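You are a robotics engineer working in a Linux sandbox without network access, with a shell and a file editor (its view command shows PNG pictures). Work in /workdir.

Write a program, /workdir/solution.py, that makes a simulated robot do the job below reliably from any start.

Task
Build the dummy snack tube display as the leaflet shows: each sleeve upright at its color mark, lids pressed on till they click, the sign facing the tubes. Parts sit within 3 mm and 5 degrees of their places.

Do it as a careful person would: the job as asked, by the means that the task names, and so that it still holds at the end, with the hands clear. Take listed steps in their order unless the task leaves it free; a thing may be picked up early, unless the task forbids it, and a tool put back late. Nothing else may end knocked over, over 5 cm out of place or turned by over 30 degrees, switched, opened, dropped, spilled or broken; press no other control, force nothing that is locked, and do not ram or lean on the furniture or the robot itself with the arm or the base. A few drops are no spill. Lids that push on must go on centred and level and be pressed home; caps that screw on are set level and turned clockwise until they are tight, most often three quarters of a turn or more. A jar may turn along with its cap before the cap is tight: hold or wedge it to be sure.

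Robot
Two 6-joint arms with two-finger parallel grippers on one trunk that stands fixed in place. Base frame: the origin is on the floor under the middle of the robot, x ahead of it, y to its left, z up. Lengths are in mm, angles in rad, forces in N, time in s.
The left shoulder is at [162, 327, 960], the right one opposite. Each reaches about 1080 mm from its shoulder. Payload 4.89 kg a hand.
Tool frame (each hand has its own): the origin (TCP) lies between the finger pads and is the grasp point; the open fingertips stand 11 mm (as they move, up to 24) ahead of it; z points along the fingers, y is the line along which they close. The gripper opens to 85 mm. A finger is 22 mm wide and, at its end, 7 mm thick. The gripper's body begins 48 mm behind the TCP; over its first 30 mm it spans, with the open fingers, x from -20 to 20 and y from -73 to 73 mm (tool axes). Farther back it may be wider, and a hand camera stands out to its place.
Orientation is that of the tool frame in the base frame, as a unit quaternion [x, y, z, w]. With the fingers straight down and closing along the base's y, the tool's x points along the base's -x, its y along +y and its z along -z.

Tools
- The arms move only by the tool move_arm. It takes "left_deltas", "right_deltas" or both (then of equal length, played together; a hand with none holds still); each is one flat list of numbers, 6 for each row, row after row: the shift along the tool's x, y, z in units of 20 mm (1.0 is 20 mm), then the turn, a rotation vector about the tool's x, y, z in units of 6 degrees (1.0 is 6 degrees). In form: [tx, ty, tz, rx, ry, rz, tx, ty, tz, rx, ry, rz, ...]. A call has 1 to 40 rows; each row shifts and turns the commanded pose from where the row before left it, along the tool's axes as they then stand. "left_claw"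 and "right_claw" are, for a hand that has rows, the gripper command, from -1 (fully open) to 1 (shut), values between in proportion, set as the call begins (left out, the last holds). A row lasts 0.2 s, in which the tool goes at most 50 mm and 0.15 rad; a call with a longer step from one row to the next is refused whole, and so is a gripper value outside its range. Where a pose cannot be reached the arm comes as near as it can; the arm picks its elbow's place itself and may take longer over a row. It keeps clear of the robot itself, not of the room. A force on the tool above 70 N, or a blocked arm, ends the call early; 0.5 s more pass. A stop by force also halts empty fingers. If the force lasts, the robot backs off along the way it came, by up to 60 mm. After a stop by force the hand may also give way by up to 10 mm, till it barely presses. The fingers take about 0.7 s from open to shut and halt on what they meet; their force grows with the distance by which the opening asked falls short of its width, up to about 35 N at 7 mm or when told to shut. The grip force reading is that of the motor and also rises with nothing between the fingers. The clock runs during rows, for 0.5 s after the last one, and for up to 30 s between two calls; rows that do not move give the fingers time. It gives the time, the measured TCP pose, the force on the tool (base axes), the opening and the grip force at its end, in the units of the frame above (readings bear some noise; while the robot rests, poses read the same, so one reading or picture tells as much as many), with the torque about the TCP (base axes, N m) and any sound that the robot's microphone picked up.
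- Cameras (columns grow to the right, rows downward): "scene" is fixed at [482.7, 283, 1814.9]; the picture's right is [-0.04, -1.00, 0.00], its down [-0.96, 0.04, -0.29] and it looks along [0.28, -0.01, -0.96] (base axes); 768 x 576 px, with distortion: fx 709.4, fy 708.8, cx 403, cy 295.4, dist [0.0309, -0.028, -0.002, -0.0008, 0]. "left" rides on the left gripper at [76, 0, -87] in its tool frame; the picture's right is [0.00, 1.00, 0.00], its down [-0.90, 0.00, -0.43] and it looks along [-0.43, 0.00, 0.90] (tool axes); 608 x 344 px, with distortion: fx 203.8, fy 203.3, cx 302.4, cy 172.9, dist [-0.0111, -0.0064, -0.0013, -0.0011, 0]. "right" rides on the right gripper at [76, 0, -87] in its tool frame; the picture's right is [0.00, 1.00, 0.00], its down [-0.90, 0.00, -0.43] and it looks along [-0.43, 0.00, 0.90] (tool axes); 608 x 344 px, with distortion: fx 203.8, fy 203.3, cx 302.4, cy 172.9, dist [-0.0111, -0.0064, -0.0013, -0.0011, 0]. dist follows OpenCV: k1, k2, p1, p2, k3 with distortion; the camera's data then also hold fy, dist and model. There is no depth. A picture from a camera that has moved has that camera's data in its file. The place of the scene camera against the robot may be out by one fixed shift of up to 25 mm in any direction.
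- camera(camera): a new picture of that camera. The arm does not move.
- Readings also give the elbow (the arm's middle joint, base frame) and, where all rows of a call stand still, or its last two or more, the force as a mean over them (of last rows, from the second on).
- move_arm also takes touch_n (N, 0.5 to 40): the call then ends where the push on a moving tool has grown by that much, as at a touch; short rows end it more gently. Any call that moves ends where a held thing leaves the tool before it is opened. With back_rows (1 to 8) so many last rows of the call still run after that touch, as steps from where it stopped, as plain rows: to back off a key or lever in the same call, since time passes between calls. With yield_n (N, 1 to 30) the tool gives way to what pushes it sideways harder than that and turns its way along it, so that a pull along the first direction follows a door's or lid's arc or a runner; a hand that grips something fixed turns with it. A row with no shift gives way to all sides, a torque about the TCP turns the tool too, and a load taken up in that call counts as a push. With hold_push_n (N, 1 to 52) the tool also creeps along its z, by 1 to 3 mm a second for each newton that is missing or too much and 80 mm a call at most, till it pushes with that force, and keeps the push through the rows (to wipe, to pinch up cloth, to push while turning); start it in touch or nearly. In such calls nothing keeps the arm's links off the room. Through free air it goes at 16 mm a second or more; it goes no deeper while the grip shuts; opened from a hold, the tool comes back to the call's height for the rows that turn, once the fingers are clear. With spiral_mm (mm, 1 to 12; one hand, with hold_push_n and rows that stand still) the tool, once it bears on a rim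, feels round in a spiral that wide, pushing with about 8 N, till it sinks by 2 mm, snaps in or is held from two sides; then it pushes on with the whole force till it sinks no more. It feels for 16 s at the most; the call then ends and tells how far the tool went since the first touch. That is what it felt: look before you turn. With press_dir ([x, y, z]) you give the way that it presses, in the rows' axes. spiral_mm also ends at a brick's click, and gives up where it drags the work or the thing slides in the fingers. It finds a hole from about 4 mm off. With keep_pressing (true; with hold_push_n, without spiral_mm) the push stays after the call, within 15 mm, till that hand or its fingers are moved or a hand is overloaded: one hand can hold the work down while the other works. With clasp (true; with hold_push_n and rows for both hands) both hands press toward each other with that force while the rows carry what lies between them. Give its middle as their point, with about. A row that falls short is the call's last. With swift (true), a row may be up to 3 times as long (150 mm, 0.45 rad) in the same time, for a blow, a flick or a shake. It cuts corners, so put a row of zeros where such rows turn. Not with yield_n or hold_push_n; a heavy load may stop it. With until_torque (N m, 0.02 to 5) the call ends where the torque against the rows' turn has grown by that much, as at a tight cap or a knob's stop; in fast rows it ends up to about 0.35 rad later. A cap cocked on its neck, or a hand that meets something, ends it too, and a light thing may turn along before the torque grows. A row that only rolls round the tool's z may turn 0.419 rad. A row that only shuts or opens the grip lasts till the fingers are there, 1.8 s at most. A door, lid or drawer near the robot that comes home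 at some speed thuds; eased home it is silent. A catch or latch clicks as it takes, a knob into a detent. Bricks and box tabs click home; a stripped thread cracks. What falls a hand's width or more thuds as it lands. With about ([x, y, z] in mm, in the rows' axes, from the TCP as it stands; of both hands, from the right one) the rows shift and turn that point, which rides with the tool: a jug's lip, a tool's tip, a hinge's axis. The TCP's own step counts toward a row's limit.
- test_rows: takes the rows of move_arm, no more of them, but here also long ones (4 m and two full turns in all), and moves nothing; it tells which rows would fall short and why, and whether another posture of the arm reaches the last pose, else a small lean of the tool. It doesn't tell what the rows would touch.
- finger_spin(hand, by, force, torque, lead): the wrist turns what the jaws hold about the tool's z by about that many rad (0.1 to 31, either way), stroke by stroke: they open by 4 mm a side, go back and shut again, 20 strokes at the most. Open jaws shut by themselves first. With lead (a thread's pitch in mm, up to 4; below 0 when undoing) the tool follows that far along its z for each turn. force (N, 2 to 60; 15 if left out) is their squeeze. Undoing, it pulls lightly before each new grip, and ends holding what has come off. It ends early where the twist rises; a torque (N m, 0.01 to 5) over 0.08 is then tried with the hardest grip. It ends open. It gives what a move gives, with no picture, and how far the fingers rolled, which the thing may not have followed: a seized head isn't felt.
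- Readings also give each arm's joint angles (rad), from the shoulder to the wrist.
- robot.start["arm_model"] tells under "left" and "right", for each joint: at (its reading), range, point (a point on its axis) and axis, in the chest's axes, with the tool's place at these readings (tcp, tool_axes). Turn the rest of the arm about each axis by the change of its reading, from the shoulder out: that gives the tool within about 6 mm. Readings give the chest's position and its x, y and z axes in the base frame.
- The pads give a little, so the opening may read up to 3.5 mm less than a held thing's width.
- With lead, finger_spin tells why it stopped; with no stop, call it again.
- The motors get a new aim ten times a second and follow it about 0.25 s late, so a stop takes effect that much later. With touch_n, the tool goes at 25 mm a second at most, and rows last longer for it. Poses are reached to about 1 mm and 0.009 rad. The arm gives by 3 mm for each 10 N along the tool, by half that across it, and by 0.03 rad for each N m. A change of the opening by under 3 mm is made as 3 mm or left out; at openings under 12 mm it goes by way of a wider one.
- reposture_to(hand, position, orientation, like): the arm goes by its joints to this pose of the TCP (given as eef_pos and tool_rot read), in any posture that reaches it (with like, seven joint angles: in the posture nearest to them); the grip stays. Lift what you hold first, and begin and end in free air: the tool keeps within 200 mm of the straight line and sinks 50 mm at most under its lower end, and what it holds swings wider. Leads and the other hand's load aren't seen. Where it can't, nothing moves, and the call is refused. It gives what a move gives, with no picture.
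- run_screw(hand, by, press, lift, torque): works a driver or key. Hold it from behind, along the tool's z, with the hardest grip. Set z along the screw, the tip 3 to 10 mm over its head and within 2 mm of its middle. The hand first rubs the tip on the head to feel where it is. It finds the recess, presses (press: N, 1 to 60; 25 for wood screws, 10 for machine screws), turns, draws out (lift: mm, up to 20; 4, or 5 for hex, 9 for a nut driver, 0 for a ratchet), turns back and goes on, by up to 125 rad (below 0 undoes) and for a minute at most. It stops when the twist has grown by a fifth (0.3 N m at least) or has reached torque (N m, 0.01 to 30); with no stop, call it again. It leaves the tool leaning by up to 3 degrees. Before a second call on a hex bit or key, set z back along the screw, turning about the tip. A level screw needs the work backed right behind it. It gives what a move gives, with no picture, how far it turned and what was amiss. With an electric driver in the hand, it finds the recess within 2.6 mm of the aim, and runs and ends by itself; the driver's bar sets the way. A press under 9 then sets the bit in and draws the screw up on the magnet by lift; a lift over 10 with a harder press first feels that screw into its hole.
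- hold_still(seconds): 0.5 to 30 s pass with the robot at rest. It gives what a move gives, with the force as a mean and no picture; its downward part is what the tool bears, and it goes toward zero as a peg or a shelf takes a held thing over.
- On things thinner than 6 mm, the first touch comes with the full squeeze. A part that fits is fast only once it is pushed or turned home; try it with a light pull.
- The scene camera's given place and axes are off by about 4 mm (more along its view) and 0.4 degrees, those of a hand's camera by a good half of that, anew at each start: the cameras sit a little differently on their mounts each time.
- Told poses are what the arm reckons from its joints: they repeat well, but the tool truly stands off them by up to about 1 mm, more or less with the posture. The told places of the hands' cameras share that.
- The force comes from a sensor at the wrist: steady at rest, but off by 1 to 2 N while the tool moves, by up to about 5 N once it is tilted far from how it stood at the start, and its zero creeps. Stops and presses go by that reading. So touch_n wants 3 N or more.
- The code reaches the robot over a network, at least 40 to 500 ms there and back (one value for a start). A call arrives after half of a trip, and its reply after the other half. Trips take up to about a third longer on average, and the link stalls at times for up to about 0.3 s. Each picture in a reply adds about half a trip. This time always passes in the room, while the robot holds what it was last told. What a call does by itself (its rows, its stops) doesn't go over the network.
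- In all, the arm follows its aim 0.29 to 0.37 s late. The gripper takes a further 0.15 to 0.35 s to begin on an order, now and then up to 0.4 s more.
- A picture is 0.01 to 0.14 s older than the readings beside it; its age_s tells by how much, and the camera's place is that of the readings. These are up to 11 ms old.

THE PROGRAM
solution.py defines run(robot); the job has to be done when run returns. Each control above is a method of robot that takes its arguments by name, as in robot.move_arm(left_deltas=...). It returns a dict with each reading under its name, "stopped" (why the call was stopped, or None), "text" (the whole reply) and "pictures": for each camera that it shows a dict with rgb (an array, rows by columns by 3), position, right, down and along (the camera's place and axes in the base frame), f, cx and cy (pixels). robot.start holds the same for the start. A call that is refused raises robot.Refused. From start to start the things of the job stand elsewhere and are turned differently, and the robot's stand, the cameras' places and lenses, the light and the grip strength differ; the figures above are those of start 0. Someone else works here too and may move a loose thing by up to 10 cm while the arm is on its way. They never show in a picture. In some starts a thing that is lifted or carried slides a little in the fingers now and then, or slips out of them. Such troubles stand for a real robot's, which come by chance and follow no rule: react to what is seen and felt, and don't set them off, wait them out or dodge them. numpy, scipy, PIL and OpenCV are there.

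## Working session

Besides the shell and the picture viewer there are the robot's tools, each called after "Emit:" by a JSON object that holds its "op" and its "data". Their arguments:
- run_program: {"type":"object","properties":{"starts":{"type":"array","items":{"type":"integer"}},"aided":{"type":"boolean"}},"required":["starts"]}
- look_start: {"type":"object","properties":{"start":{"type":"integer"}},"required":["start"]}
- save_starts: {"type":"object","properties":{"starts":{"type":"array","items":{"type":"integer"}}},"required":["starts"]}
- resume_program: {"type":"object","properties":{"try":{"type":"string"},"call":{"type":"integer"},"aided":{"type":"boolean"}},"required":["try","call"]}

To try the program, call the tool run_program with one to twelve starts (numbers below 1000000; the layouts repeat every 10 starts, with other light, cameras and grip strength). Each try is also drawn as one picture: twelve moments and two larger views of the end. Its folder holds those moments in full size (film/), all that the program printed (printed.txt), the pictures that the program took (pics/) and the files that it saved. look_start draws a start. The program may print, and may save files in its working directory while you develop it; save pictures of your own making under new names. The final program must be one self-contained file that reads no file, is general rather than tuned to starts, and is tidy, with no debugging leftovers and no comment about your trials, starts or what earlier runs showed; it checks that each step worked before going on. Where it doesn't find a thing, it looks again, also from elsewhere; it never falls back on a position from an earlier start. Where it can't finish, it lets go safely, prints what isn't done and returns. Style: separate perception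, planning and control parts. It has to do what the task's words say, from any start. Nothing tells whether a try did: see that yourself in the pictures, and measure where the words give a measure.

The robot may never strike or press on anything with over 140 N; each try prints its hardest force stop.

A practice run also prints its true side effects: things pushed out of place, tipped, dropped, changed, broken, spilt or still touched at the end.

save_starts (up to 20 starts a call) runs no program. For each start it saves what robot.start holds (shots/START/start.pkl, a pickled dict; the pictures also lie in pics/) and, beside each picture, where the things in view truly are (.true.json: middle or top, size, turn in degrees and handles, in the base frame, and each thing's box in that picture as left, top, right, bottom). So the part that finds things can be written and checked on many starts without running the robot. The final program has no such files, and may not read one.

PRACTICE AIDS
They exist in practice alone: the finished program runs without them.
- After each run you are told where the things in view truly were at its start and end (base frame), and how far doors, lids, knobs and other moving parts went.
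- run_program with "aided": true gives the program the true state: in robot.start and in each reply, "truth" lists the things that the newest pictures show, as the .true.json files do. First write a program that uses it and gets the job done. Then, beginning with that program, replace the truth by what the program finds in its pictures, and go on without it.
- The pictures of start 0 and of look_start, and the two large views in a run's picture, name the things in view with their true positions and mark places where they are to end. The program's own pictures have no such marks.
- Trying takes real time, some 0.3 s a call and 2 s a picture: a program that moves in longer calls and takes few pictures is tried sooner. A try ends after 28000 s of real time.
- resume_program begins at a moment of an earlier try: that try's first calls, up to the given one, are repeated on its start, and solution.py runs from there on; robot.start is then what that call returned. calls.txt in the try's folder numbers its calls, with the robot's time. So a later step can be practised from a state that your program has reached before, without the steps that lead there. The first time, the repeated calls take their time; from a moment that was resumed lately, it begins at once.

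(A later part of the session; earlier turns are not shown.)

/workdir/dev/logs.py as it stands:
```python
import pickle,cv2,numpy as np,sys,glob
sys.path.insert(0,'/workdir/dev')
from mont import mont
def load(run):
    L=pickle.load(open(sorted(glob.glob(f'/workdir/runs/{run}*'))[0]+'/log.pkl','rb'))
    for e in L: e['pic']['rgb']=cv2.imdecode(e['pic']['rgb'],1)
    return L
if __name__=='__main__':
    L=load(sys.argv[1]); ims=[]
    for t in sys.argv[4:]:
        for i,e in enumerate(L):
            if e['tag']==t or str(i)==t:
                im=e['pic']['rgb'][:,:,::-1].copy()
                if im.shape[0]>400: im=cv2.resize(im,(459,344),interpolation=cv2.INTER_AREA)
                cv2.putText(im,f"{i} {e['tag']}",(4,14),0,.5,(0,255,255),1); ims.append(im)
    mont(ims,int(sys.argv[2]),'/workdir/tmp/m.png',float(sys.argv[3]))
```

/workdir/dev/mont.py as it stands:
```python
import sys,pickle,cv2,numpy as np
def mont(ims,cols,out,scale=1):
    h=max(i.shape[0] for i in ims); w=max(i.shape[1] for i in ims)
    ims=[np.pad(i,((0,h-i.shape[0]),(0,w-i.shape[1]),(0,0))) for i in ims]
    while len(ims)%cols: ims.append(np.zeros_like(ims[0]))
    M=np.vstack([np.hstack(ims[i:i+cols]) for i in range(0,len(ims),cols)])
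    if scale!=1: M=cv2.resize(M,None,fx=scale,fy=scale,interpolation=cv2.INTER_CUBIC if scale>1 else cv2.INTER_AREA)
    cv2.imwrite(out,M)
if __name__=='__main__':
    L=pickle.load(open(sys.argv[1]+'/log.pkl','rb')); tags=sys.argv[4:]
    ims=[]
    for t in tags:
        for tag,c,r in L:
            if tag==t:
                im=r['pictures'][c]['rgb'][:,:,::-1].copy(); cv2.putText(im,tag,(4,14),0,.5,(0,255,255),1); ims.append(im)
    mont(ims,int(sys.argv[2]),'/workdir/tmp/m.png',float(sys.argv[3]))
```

```bash
cd /workdir/dev; sh show.sh 036_start50 | head -150; cat show.sh; cat x_fault.py
```

```text
--- step 0 call 0: finding the stand
 . 2.4 park l n8 open=85 p[373.5 634.7 1100.6] e[-0.1 0. 0.5] r[0 0 -2] F[0.3 -0.8 0. ] w85.3/0.1 
 . 9.2 park r n30 open=85 p[374. -634.2 1100.7] e[0.4 0.3 0.6] r[2 0 -2] F[0. 0.3 -0.5] w85.3/0.0 
 # 0 scene get_bearings
 survey st(804,293) le(1085,371,t30) re(825,-100) si(825,-100) li(671,-3) li(852,96) li(969,69) we(936,351) slp(836,578) we(701,102) we(677,254) slg(748,575) slb(663,615)
 . 24.3 look_at l n21 p[796.8 294.2 972.3] e[-0.6 0. -0.3] r[-6 1 4] F[-0.7 -0.2 0.1] w85.3/0.1 
 # 1 left look_at
 measure_stand True [807.7 295.1 742.8] -87.75 err[-1.3 2.1 3.3] tilt 0
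 register True [1. -1.6 16.8]
 . 27.8 look_at l n4 p[818.4 293.7 931.1] e[0.1 0.5 0.6] r[1 -2 2] F[0.2 -0.3 0.9] w85.3/0.0 
 # 2 left look_at
 . 29.7 look_at l n4 p[805.6 295.6 889.2] e[0.4 0. 0.3] r[-3 0 -1] F[0.1 -0.6 -0.2] w85.3/0.0 
 # 3 left look_at
 . 32.8 look_at l n10 p[821.4 271.4 867.4] e[0.2 -0.3 -0.2] r[-2 1 0] F[-0.4 -1. 0.1] w85.3/0.0 
 # 4 left look_at
 . 35.4 look_at l n8 p[804.6 279.6 911.1] e[-0.3 0. -0.1] r[-3 -1 2] F[0.3 -1. -0.8] w85.3/0.0 
 # 5 left look_at
 . 38.3 look_at l n9 p[786.3 283.3 877.6] e[-0.1 0.4 0.3] r[-4 3 -2] F[1. -0.5 0. ] w85.3/0.0 
 # 6 left look_at
 . 43.8 look_at l n22 p[852.7 286.8 879.6] e[0. -0.3 -0.6] r[0 0 0] F[0.4 -0.6 0. ] w85.3/0.0 
 # 7 left look_at
 . 47.9 look_at l n15 p[819.3 361.8 870. ] e[-0.1 0.2 1.1] r[-2 -4 -3] F[-0.4 -0.7 -0.2] w85.3/0.2 
 # 8 left look_at
 . 50.1 look_at l n6 p[810.7 310.1 911.2] e[0.3 -0.5 0. ] r[1 1 -3] F[-0.5 0.1 -0.8] w85.3/0.1 
 # 9 left look_at
 calibrate_hand True n8 z739.9 [-2.1 0.2 2.6]
 register True [2.4 -4.4 14.3]
 read_marks ['green', 'pink', 'blue']
--- step 1 call 21: adding a weight
== left weight [679.7 253. 754.4] lean [0. -0.] to [794.6 292.1 810.2] [0. -0.] cost 23
 . 55.7 take l n14 open=46 p[679.8 253.3 867.7] e[0.1 0.2 -0.3] r[-1 -6 0] F[-0.7 -0.1 -0.3] w46.4/0.0 
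 # 10 left take
 . 60.8 take l n7 touch=8 p[679.3 253.1 776.1] e[0. 0. -0.1] r[0 -4 2] F[-0.1 -0.7 0.3] w46.4/0.1 
 # 11 left take
 measure weight [679.6 253.2 754.4] True e0.6 err[-0.4 0.2 0.4] tilt 0
 . 63.0 take l n3 open=0 p[679.4 253.2 776.5] e[0. 0. 0.] r[0 -4 0] F[0.2 -0.9 0.4] w22.0/30.8 
 # 12 left take
 measure weight [679.6 253.4 754.4] True e0.6 err[-0.4 0.4 0.4] tilt 0
 . 64.8 carry l n3 p[679.2 253.2 796.3] e[-0.2 0. -0.2] r[0 -3 0] F[-0.3 -0.3 -2.6] w22.0/30.7 
 . 67.6 carry l n10 p[794.2 292.2 809.4] e[-0.4 0.1 -0.8] r[0 1 0] F[-0.8 -0.7 -2.5] w22.0/30.7 
 # 13 left line_up
 measure_held True same err[-0.8 0.3 -0.4] tilt 0
 measure_stand True [808.6 292.7 740.2] -87.82 err[-0.4 -0.3 0.7] tilt 0
 . 70.0 line_up l n4 p[794.9 291.7 803.6] e[0.3 -0.3 0.3] r[0 0 0] F[-0.6 -0.7 -2.5] w22.0/30.5 
 # 14 left line_up
 measure_held True same err[0.1 -0.2 -0. ] tilt 0
 measure_stand True [808.8 292.9 739.8] -87.83 err[-0.2 -0.1 0.3] tilt 0
 . 72.6 insert l n5 touch=5 p[795.1 291.9 794.3] e[0.3 -0.2 3.8] r[1 0 0] F[-0.7 -0.4 -1.9] w22.0/30.8 TOUCH 
 . 74.4 release l n3 open=34 p[795.1 291.8 794.3] e[0. -0.1 0. ] r[1 0 0] F[-0.5 -0.2 0.3] w33.8/0.0 
 . 76.4 release l n6 p[795.3 291.4 854.5] e[0.2 -0.5 0.2] r[1 0 0] F[-0.1 -1.1 -0.1] w33.8/0.1 
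 # 15 left add_part
 measure_stand True [808.5 292.9 740. ] -87.84 err[-0.5 -0.1 0.5] tilt 0
 measure_placed True [0.2 -13.2 17.9] err[-0.7 0.2 0.4] tilt 0
--- step 2 call 36: adding a weight
== left weight [942.9 348.8 754.4] lean [0. -0.] to [791.2 379.3 810.2] [0. -0.] cost 23
 . 79.3 take l n8 open=46 p[942.9 349.7 867.9] e[-0. 0.8 -0.1] r[2 6 2] F[-0.1 -0.1 -0.5] w46.1/0.1 
 # 16 left take
 . 84.3 take l n7 touch=8 p[943. 349.4 776.1] e[-0.2 -0.3 -0.1] r[1 5 3] F[0. -0.4 0.7] w46.1/0.0 
 # 17 left take
 measure weight [943.3 350.1 754.4] True e0.6 err[-0.7 0.1 0.4] tilt 0
 . 86.5 take l n3 open=0 p[942.8 349.8 776.2] e[0.1 0.1 0.2] r[-3 0 2] F[0.1 0.1 0.5] w21.6/30.1 
 # 18 left take
 measure weight [942.9 349.8 754.4] True e0.6 err[-1.1 -0.2 0.4] tilt 0
 . 88.3 take l n3 p[942.1 349.6 795.8] e[-0.3 -0.1 -0.2] r[-1 2 1] F[-0.6 -0.2 -2.2] w21.6/30.9 
 . 89.8 take l n3 p[884.7 371.1 813.8] e[-0. 0.3 -0.6] r[-3 1 -4] F[-0.2 -0.9 -3.2] w21.6/31.0 
 . 91.9 take l n3 open=27 p[846.5 377.4 817.5] e[-0.3 -0.4 -0.5] r[-3 -1 -3] F[-0.1 -0.2 -0.3] w27.4/0.0 
 . 93.9 take l n3 open=0 p[846.5 377.4 817.5] e[-0.3 -0.4 -0.5] r[-3 -1 -3] F[-0.1 -0.1 -0.1] w0.0/24.9 
!! adding a weight: FAULT weight at 39 z 41
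--- step 3 call 46: getting clear
 . 95.7 get_clear l n3 open=14 p[846.5 377.4 817.5] e[-0.3 -0.4 -0.5] r[-3 -1 -3] F[-0.1 -0.2 0. ] w14.0/0.0 
 . 97.7 get_clear l n6 p[846.5 377.4 878.1] e[-0.3 -0.4 0.1] r[-3 -1 -3] F[-0.3 0.1 -1. ] w14.0/0.0 
--- step 4 call 48: examining a weight
 . 99.7 look_at l n6 p[792.9 377.6 920.7] e[0. 0.2 -0.2] r[1 2 -3] F[-0.6 -0.7 -0.3] w14.0/0.0 
 # 19 left look_at
 TILTED ballast weight [884. 377. 767.] 37
 . 104.4 look_at l n18 p[864.8 326.1 920.7] e[-0.9 -0.5 -0.2] r[8 2 -4] F[-0.2 0.2 -0.9] w14.0/0.2 
 # 20 left look_at
 TILTED ballast weight [884. 377. 767.] 37
 . 112.3 look_at l n33 p[865.9 428.6 920.5] e[0.2 0.2 -0.4] r[-5 -6 0] F[-0.5 -0.2 0.2] w14.0/0.1 
 # 21 left look_at
 TILTED ballast weight [884. 377. 767.] 37
 locate True n3 weight [812.8 402.4 782.5] tilt 134 err[-71.2 25.4 15.5] tilt 37 (9s)
--- step 5 call 54: setting a weight upright
== left weight [812.8 402.4 782.5] lean [-87.9 -54.2] to [670.6 291. 799. ] [8.5 50. ] cost 86
 . 131.1 take l n14 open=46 p[818.5 268.9 868.2] e[0.9 -0.8 0.3] r[-1 -4 -4] F[0.2 0.8 -0.8] w46.1/0.1 
 # 22 left take
 TILTED ballast weight [884. 377. 767.] 37
 measure weight [812.8 402.4 782.5] False e1.0 err[-71.2 25.4 15.5] tilt 37
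!! setting a weight upright: the weight is not where it was
--- step 6 call 56: getting clear
--- step 7 call 56: examining a weight
 . 136.8 look_at l n22 p[727.5 403.1 907.2] e[-1.1 0.7 0.2] r[-4 1 -3] F[0.4 -0.3 0.6] w46.1/0.1 
 # 23 left look_at
 TILTED ballast weight [884. 377. 767.] 37
 . 141.4 look_at l n18 p[831.3 351.6 921.2] e[-0.1 0.1 0.2] r[-2 -2 2] F[-0.8 -0.3 -1.2] w46.1/0.1 
 # 24 left look_at
 TILTED ballast weight [884. 377. 767.] 37
 . 149.1 look_at l n33 p[832.1 453.2 920.7] e[0.8 -0.2 -0.2] r[-3 1 2] F[-0.4 -0.7 -0.4] w46.1/0.1 
 # 25 left look_at
 TILTED ballast weight [884. 377. 767.] 37
 locate True n3 weight [848.6 336.6 796.1] tilt 86 err[-35.4 -40.4 29.1] tilt 37 (8s)
--- step 8 call 62: setting a weight upright
== left weight [848.6 336.6 796.1] lean [1.9 58.5] to [689.3 292.7 789.5] [-1.5 -28. ] cost 38
 . 162.2 take l n19 open=46 p[719.6 333.2 867.9] e[-0. 1. 0.] r[2 -2 -2] F[-0.2 0.2 0.8] w46.1/0.1 
 # 26 left take
 TILTED ballast weight [884. 377. 767.] 37
!! setting a weight upright: the weight is not where it was
--- step 9 call 64: getting clear
--- step 10 call 64: examining a weight
 . 164.9 look_at l n8 p[795.1 345.4 920.8] e[-0.1 -0.6 -0.1] r[2 -3 0] F[-0.6 -0.2 -0.4] w46.1/0.2 
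 # 27 left look_at
 TILTED ballast weight [884. 377. 767.] 37
 . 169.5 look_at l n17 p[849.1 252.7 906.5] e[0.5 0.2 -0.5] r[-1 -3 0] F[-1.2 0. -0.2] w46.1/0.1 
 # 28 left look_at
 TILTED ballast weight [884. 377. 767.] 37
 . 176.2 look_at l n28 p[848. 420.6 907.6] e[-0.6 -0.1 0.5] r[0 -1 -1] F[-0.7 -0.4 -0.3] w46.1/0.0 
 # 29 left look_at
 TILTED ballast weight [884. 377. 767.] 37
 locate False n3 weight [848.6 336.6 796.1] tilt 86 err[-35.4 -40.4 29.1] tilt 37 (9s)
--- step 11 call 70: finding all things
 . 190.3 park l n20 open=85 p[374.4 635. 1099.9] e[0.7 0.4 -0.2] r[3 0 0] F[-0.2 -0.5 -0.3] w85.0/0.1 
 # 30 scene views_of_table
 TILTED ballast weight [884. 377. 767.] 37
--- step 12 call 72: examining a weight
 . 225.9 look_at l n23 p[771.2 210.8 927.8] e[0.2 0.6 -0.7] r[0 -2 -4] F[-0.8 0.6 0.3] w85.0/0.0 
 # 31 left look_at
 TILTED ballast weight [884. 377. 767.] 37
 . 230.5 look_at l n18 p[791.6 148.2 921.3] e[-0.2 -0.2 0.4] r[-1 -1 -1] F[-0.9 0.4 -0.9] w85.0/0.0 
 # 32 left look_at
 TILTED ballast weight [884. 377. 767.] 37
 . 238.0 look_at l n32 p[818.7 249. 920.4] e[-0.1 -0.5 -0.5] r[-6 1 -1] F[0.1 -0.2 -0.7] w85.0/0.2 
 # 33 left look_at
 TILTED ballast weight [884. 377. 767.] 37
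 locate True n3 weight [797.1 179.9 783. ] tilt 132 err[1.1 -112.1 11. ] tilt 0 (9s)
--- step 13 call 78: setting a weight upright
== left weight [797.1 179.9 783. ] lean [92.5 -52.4] to [681.2 180.1 799. ] [80. 50.] cost 93
 . 261.2 take l n34 open=46 p[792.1 304.9 868.3] e[0.4 0.7 0.4] r[3 0 -7] F[-0.3 -0.1 -0.3] w46.1/0.0 
 # 34 left take
 TILTED ballast weight [884. 377. 767.] 37
 measure weight [797.1 179.9 783. ] False e1.0 err[1.1 -112.1 11. ] tilt 0
!! setting a weight upright: the weight is not where it was
--- step 14 call 80: getting clear
--- step 15 call 80: examining a weight
 . 267.0 look_at l n23 p[714.1 194.6 906.6] e[-0.2 0.1 -0.4] r[5 -4 0] F[0.1 0.6 0.3] w46.1/0.0 
 # 35 left look_at
 TILTED ballast weight [884. 377. 767.] 37
 . 270.9 look_at l n14 p[778.5 129.2 920.1] e[-0.1 0.2 -0.8] r[0 2 0] F[-0.1 0.4 -0.7] w46.1/0.1 
 # 36 left look_at
 TILTED ballast weight [884. 377. 767.] 37
 . 277.8 look_at l n29 p[824.3 226.4 921.5] e[0.1 -0.5 0.6] r[-2 2 0] F[-0.1 0.5 -0.9] w46.1/0.0 
sed -e 's/  */ /g' -e 's/\[ /[/g' -e 's/[a-z_]*\/\([a-z_]*\)/\1/' -e 's/ cpu [0-9]*//' $(ls -d /workdir/runs/$1* | head -1)/trace.txt | cut -c1-${2:-170}

FAULT = dict(weight=0.25, core=0.35, sleeve=0.35, lid=0.3, sign=0.0); FSEED = 1
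_carry0 = Job.carry
def _carry(job, hand, hover):
    if not hasattr(D, 'rng'):
        D.rng = np.random.default_rng(FSEED + int(job.rig.robot.start['pictures']['scene']['f'] * 1000)); D.faults = 0
    kind = job.world.held.kind
    if D.rng.random() > FAULT[kind] * (1 if job.attempt == 0 else 0.3) or D.faults >= 5:
        return _carry0(job, hand, hover)
    D.faults += 1
    world, planner, (lift, grasp) = job.world, job.planner(hand), job.lift(hand)
    way = carrying_way(planner, world.held, grasp, lift, hover)
    if way is None: raise Trouble("there is no way")
    hand.line(lift, step=7.0)
    frames = planner.frames_along(way, 22.0); k = int(D.rng.random() * len(frames))
    if k: hand.follow(frames[:k])
    hand.follow(frames[k:k + 3], opening=grasp.width + 5)
    hand.grip(grasp.width - grasp.squeeze)
    raise Lost(f"FAULT {kind} at {k}/{len(frames)} z {(hand.frame @ world.grip).p[2] - 740:.0f}")
Job.carry = _carry
```

```bash
cd /workdir/dev; python3 logs.py 036_start50 2 1.2 19 20 21 25; cat t_loc.py; cat lib.py; cat dbg.py
```

```text
exec(open('/workdir/dev/lib.py').read())
import time
run, idx = sys.argv[1], [int(a) for a in sys.argv[2:]]
L = load(run); w = restore(L[idx[-1]]); views = [wview(L[i], w)[1] for i in idx]
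part = [p for p in w.loose if not p.sure][0]
T = [t for t in L[idx[0]]['truth'] if t['name'].endswith(part.kind)]; print([(t['centre'], t['tilt']) for t in T])
c0 = World._credit; G = []
def c(s, g, v, d):
    o = c0(s, g, v, d); G.append((o, g)); print(f"{o:.2f}", g.centre, g.frame.R[:, 2], np.round([rate(a, g.kind, g.frame, b)[0] for a, b in zip(v, d)], 2), g.votes); return o
World._credit = c
t = time.time(); print(w.locate(part, views), time.time() - t)
g = max(G, key=lambda p: p[0])[1]
cv2.imwrite('tmp/m.png', np.vstack([show(v, g, k=2)[:450] for v in views[:2]]))
import sys,pickle,json,glob
sys.path.insert(0,'/workdir/dev')
from logs import load
from mont import mont
for _f in ('p0_head','p1_see','p1_world','p2_plan'):
    exec(compile(open(f'/workdir/dev/{_f}.py').read(),_f,'exec'),globals())
np.set_printoptions(precision=2,suppress=True,linewidth=200)
def small(v): return Frame(np.array(v[:3],float),turn(v[3:6]))
def tcp(r,name): return Frame(np.array(r[name+'_eef_pos'],float),Rotation.from_quat(r[name+'_tool_rot']).as_matrix())
def mkview(e,corr=Frame(np.zeros(3))):
    v=View(e['pic'],corr if isinstance(corr,Calibration) else Calibration(0.,corr))
    if e['cam']!='scene':
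        b=hand_balls(e['readings'][e['cam']+'_width']); b[:,:3]=tcp(e['readings'],e['cam']).to_world(b[:,:3]); v.mask_robot(b)
    return v
def truth_things(T):
    out=[]
    for t in T:
        n=t['name']; c=t['centre']; y=math.radians(t['yaw']); z=t['foot_top_z'][0]
        if n=='display stand': out.append(Thing('stand',standing(c[0],c[1],740,y)))
        elif n=='display sign': out.append(Thing('sign',standing(c[0],c[1],z,y)))
        elif n=='sign rest': out.append(Thing('rest',standing(c[0],c[1],z,y-np.pi/2)))
        elif n in('tube lid','wooden core','ballast weight') or 'sleeve' in n:
            k=n.split()[-1]; th=Thing(k,standing(c[0],c[1],z),1.0,True,np.array([50.*(n.split()[0]==q) for q in COLORS])); th.tilt=t['tilt']; out.append(th)
    return out
def draw(s,pose,glow=0,k=3,im=None):
    if im is None: im=cv2.resize(np.clip(s.view.rgb[:,:,::-1],0,255).astype(np.uint8),None,fx=k,fy=k,interpolation=cv2.INTER_CUBIC)
    e=s.errors(pose,glow)
    for p,t,er in zip(s.view.lens(pose.to_world(s.points)),s.trust,e):
        c=(0,255,0) if abs(er)<.8 and t>.3 else (0,0,255)
        cv2.circle(im,tuple(np.rint((p+.5)*k-.5).astype(int)),1,c,-1)
    return im
MOUNT=Frame(np.array([75.68,0,-87.]),Rotation.from_euler('xyz',[-.4453,0,np.pi/2]).as_matrix())
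def ktcp(e): return camera_frame(e['pic'])@MOUNT.inverse()
def restore(e):
    memo={}
    def go(o):
        if isinstance(o,list): return [go(v) for v in o]
        if isinstance(o,dict) and '_type' in o:
            if o['_id'] in memo: return memo[o['_id']]
            c=globals()[o['_type']]; x=object.__new__(c); memo[o['_id']]=x
            for k,v in o.items():
                if k[0]!='_': object.__setattr__(x,k,go(v))
            return x
        if isinstance(o,dict): return {k:go(v) for k,v in o.items()}
        return o
    w=go(pickle.loads(e['world']))
    for k,v in vars(World()).items():
        if not hasattr(w,k): setattr(w,k,v)
    return w
_st=pickle.load(open('/workdir/shots/0/start.pkl','rb')); ARMS={n:Arm(n,_st) for n in('left','right')}
def wview(e,w=None):
    w=w or restore(e); v=View(e['pic'],w.cameras[e['cam']]); r=e['readings']
    v.mask_robot(np.vstack([ktcp(e).carry(hand_balls(r[n+'_width'])) if n==e['cam'] else ARMS[n].body(tcp(r,n),r[n+'_width']) for n in ARMS]))
    return w,v
def tsign(e):
    t=[t for t in e['truth'] if t['name']=='display sign']
    return t and t[0]
def base(v,k=2,mask=True):
    im=np.clip(v.rgb[:,:,::-1],0,255).astype(np.uint8).copy()
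    if mask: im[np.isfinite(v.robot_depth),0]=200
    return cv2.resize(im,None,fx=k,fy=k,interpolation=cv2.INTER_CUBIC)
def show(v,thing,depth=None,k=2,im=None,reach=1.5):
    s=Sighting(v,thing.kind,v.robot_depth if depth is None else depth); pose=v.frame.inverse()@thing.frame; s.search(pose,reach)
    return draw(s,pose,0,k,base(v,k) if im is None else im)
def step_state(run,k):
    S=pickle.load(open(sorted(glob.glob(f'/workdir/runs/{run}*'))[0]+'/steps.pkl','rb')); memo={}
    def go(o):
        if isinstance(o,list): return [go(v) for v in o]
        if isinstance(o,dict) and '_type' in o:
            if o['_id'] in memo: return memo[o['_id']]
            x=memo[o['_id']]=object.__new__(globals()[o['_type']])
            for k,v in o.items():
                if k[0]!='_': object.__setattr__(x,k,go(v))
            return x
        return {k:go(v) for k,v in o.items()} if isinstance(o,dict) else o
    return go(pickle.loads(S[k][2]))
def step_planner(s,name,attempt=0):
    w=s['world']; o=[n for n in ARMS if n!=name][0]; r=s['readings']
    return Planner(ARMS[name],w,w.things()+[Body(ARMS[o].body(tcp(r,o),r[o+'_width']))]+[w.held]*(w.holder==o),attempt)


# ---------------------------------------------------------------- dev only
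import pickle, time, builtins, sys, traceback
np.set_printoptions(precision=1, suppress=True, linewidth=220)
_trace = open('trace.txt', 'w')
def print(*a, **k):
    builtins.print('!!', *a, file=_trace, flush=True); builtins.print(*a)
def dbg(*a):
    builtins.print(*a, file=_trace, flush=True)
class D:
    log = []; job = None; truth = []; t0 = time.process_time()
def _caller():
    names = [f.name for f in traceback.extract_stack()[:-2] if hasattr(Job, f.name) and f.name not in ('run', 'look', 'look_from_above', 'go', 'travel')]
    return '/'.join(names[-2:])
_call0 = Hand._call
def _call(h, rows, **options):
    out = _call0(h, rows, **options); r = h.rig.readings
    o = ' '.join(f"{k.split('_')[0] if 'claw' not in k else 'open'}={round((1 - v) * 42.5) if 'claw' in k else v}" for k, v in options.items() if k != 'press_dir')
    extra = [l for l in r['text'].split('\n') if not l.startswith(('left_', 'right_', 'chest', 'time_s', 'left joints', 'right joints', 'stopped'))]
    e = Rotation.from_matrix(h.frame.R @ h.aim.R.T).as_rotvec() * 1000
    dbg(f" . {r['time_s']} {_caller()} {h.name[0]} n{len(rows)} {o} p{h.frame.p} e{h.frame.p - h.aim.p} r{e.round(0).astype(int)} F{np.array(h._reading('contact_force'))} {('T%s' % (np.array(h._reading('torque'))*100).astype(int)) if 'sign' in _caller() else ''} w{h.opening}/{h.grip_force}", 'TOUCH' if 'as much as' in (out or '') else (out or '')[:150], extra or '')
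    return out
Hand._call = _call
def _picture(rig, camera):
    reply = rig.robot.camera(camera=camera); p = dict(reply['pictures'][camera]); D.truth = reply.get('truth') or []
    p['rgb'] = cv2.imencode('.jpg' if D.jpg else '.png', np.asarray(p['rgb']), [cv2.IMWRITE_JPEG_QUALITY, 97] if D.jpg else [cv2.IMWRITE_PNG_COMPRESSION, 1])[1]
    D.log.append(dict(tag=_caller(), cam=camera, pic=p, truth=D.truth, world=pickle.dumps(_plain(D.job.world)), readings={k: v for k, v in rig.readings.items() if k not in ('pictures', 'text', 'truth', 'arm_model')}))
    dbg(f" # {len(D.log) - 1} {camera} {_caller()} cpu {time.process_time() - D.t0:.0f}")
    for t in D.truth:
        key = t['name']; c = np.array(t['centre'], float)
        if key == 'display sign' and 'sign' in _caller() and (st := [s for s in D.truth if s['name'] == 'display stand']):
            q = standing(*st[0]['centre'], np.radians(st[0]['yaw'])).to_local(c) - [0, SLOT_Y, 85]
            if np.abs(q).max() < 50: dbg('   true sign in slot', q, 'tilt', t['tilt'])
        if t.get('tilt', 0) > 8 and key != 'leaflet': dbg('   TILTED', key, c, t['tilt'])
    return reply['pictures'][camera]
D.jpg = False
Rig.picture = _picture
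def _plain(o):
    if isinstance(o, (list, tuple)): return [_plain(v) for v in o]
    if isinstance(o, dict): return {k: _plain(v) for k, v in o.items()}
    if isinstance(o, (World, Thing, Frame, Calibration, Arm, Grasp)): return dict({k: _plain(v) for k, v in vars(o).items()}, _type=type(o).__name__, _id=id(o))
    return o
NAMES = {'weight': 'weight', 'core': 'core', 'sleeve': 'sleeve', 'lid': 'lid', 'sign': 'display sign', 'stand': 'stand', 'rest': 'rest'}
def terr(kind, centre):
    c = [t for t in D.truth if t['name'].endswith(NAMES.get(kind, '?'))]
    if not c: return ''
    t = min(c, key=lambda t: np.linalg.norm(np.array(t['centre']) - centre))
    return f"err{centre - np.array(t['centre'])} tilt {t.get('tilt')}"
def _wrap(cls, name, show):
    f = getattr(cls, name)
    def g(*a, **k):
        t = time.process_time(); out = f(*a, **k); s = show(out, *a, **k)
        if s: dbg(f"   {name} {s}" + (f" ({time.process_time() - t:.0f}s)" if time.process_time() - t > 2 else ''))
        return out
    setattr(cls, name, g)
def _things(w): return ' '.join(f"{t.kind[:2]}{(t.color or '')[:1]}({t.centre[0]:.0f},{t.centre[1]:.0f}{'' if t.upright else ',t%.0f' % np.degrees(t.frame.tilt)})" for t in w.things())
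_wrap(World, 'survey', lambda o, w, *a, **k: ('' if w.is_complete() else 'LACKING ') + (_things(w) if D.__dict__.get('last') != (n := len(w.things())) else '') + (setattr(D, 'last', len(w.things())) or ''))
_wrap(World, 'measure', lambda o, w, v, p, **k: (f"{p.kind} {p.centre} {o} e{p.error:.1f} {terr(p.kind, p.centre)}" if o is False or sys._getframe(2).f_code.co_name == 'take' else ''))
_wrap(World, 'measure_stand', lambda o, w, *a: f"{o} {w.stand.frame.p} {np.degrees(w.stand.frame.yaw):.2f} {terr('stand', w.stand.centre)}")
_wrap(World, 'calibrate_hand', lambda o, w, n, v: f"{o} n{len(v)} z{w.table_z:.1f} {w.cameras[n].correction.p}")
_wrap(World, 'read_marks', lambda o, *a: str(o))
_held0 = World.measure_held
def _held(w, v, tool):
    g = w.grip; o = _held0(w, v, tool)
    dbg(f"   measure_held {o} " + ('same' if w.grip is g else f"SLID {w.grip.p - g.p} {np.degrees(angle_between(w.grip, g)):.1f}") + ' ' + terr(w.held.kind, w.held.centre))
    return o
World.measure_held = _held
_wrap(World, 'measure_placed', lambda o, w, v, p, i: f"{o} {w.stand.frame.to_local(p.frame.p)} {terr(p.kind, p.centre)}")
_wrap(World, 'locate', lambda o, w, p, v: f"{o} n{len(v)} {p.kind} {p.color or ''} {p.centre} tilt {np.degrees(p.frame.tilt):.0f} {terr(p.kind, p.centre)}")
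_wrap(World, 'register', lambda o, w, v, s: f"{o} {v.frame.p - v.told.p}")
_wrap(World, 'sign_lean', lambda o, w: f"{o:.1f} foot {w.slot().to_local(w.sign.frame.p)}")
_wrap(World, 'measure_sign', lambda o, w, v: f"{o} {w.sign.centre} yaw {np.degrees(w.sign.frame.yaw):.1f} tilt {np.degrees(w.sign.frame.tilt):.1f} {terr('sign', w.sign.centre)}")
_take0 = Job.take
def _take(job, hand, move):
    dbg(f"== {hand.name} {move.thing.kind} {move.thing.color or ''} {move.thing.centre} yaw/lean {np.degrees(tool_pose(move.pick)[3:5])} to {move.hover.p} {np.degrees(tool_pose(move.hover)[3:5])} cost {move.cost:.0f}")
    return _take0(job, hand, move)
Job.take = _take
def _restore(o, memo):
    if isinstance(o, list): return [_restore(v, memo) for v in o]
    if isinstance(o, dict) and '_type' in o:
        if o['_id'] in memo: return memo[o['_id']]
        x = memo[o['_id']] = object.__new__(globals()[o['_type']])
        for k, v in o.items():
            if k[0] != '_': object.__setattr__(x, k, _restore(v, memo))
        return x
    if isinstance(o, dict): return {k: _restore(v, memo) for k, v in o.items()}
    return o
D.calls = 0; D.steps = []
class Counting:
    def __init__(s, robot): s._r = robot; s.start = robot.start; s.Refused = robot.Refused
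    def __getattr__(s, n):
        f = getattr(s._r, n)
        def g(**k):
            D.calls += 1
            return f(**k)
        return g
_next0 = Job.next_step
def _next(job):
    out = _next0(job)
    state = dict(world=job.world, job={k: v for k, v in vars(job).items() if k not in ('rig', 'world', 'hand', 'helper')}, main=job.hand.name, snaps=job.rig.snaps,
                 hands=[{k: v for k, v in vars(h).items() if k != 'rig'} for h in job.rig.hands], readings={k: v for k, v in job.rig.readings.items() if k not in ('pictures', 'truth')})
    D.steps.append((D.calls, out and out[0], pickle.dumps(_plain(state)))); dbg(f"--- step {len(D.steps) - 1} call {D.calls}: {out and out[0]}")
    return out
Job.next_step = _next
RESUME = None
def _job(robot):
    if not RESUME: return Job(robot)
    D.calls = RESUME[0]; s = _restore(pickle.loads(RESUME[2]), {})
    job, rig = object.__new__(Job), object.__new__(Rig); rig.robot, rig.readings, rig.hands, rig.snaps = robot, s['readings'], [], s.get('snaps', s['job']['snaps_before'])
    for v in s['hands']:
        h = object.__new__(Hand); vars(h).update(v, rig=rig); rig.hands.append(h)
    _R = Rig; globals()['Rig'] = lambda r: rig; Job.__init__(job, robot); globals()['Rig'] = _R
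    for k, v in vars(World()).items(): vars(s['world']).setdefault(k, v)
    vars(job).update(s['job'], world=s['world']); job.hand, job.helper = sorted(rig.hands, key=lambda h: h.name != s['main'])
    return job
def run(robot):
    D.job = _job(Counting(robot))
    try:
        D.job.run()
    except Exception:
        print(traceback.format_exc())
    finally:
        pickle.dump(D.log, open('log.pkl', 'wb')); pickle.dump(D.steps, open('steps.pkl', 'wb'))
        builtins.print(f"t={D.job.rig.readings['time_s']:.0f} cpu={time.process_time() - D.t0:.0f} pics={len(D.log)}")
```

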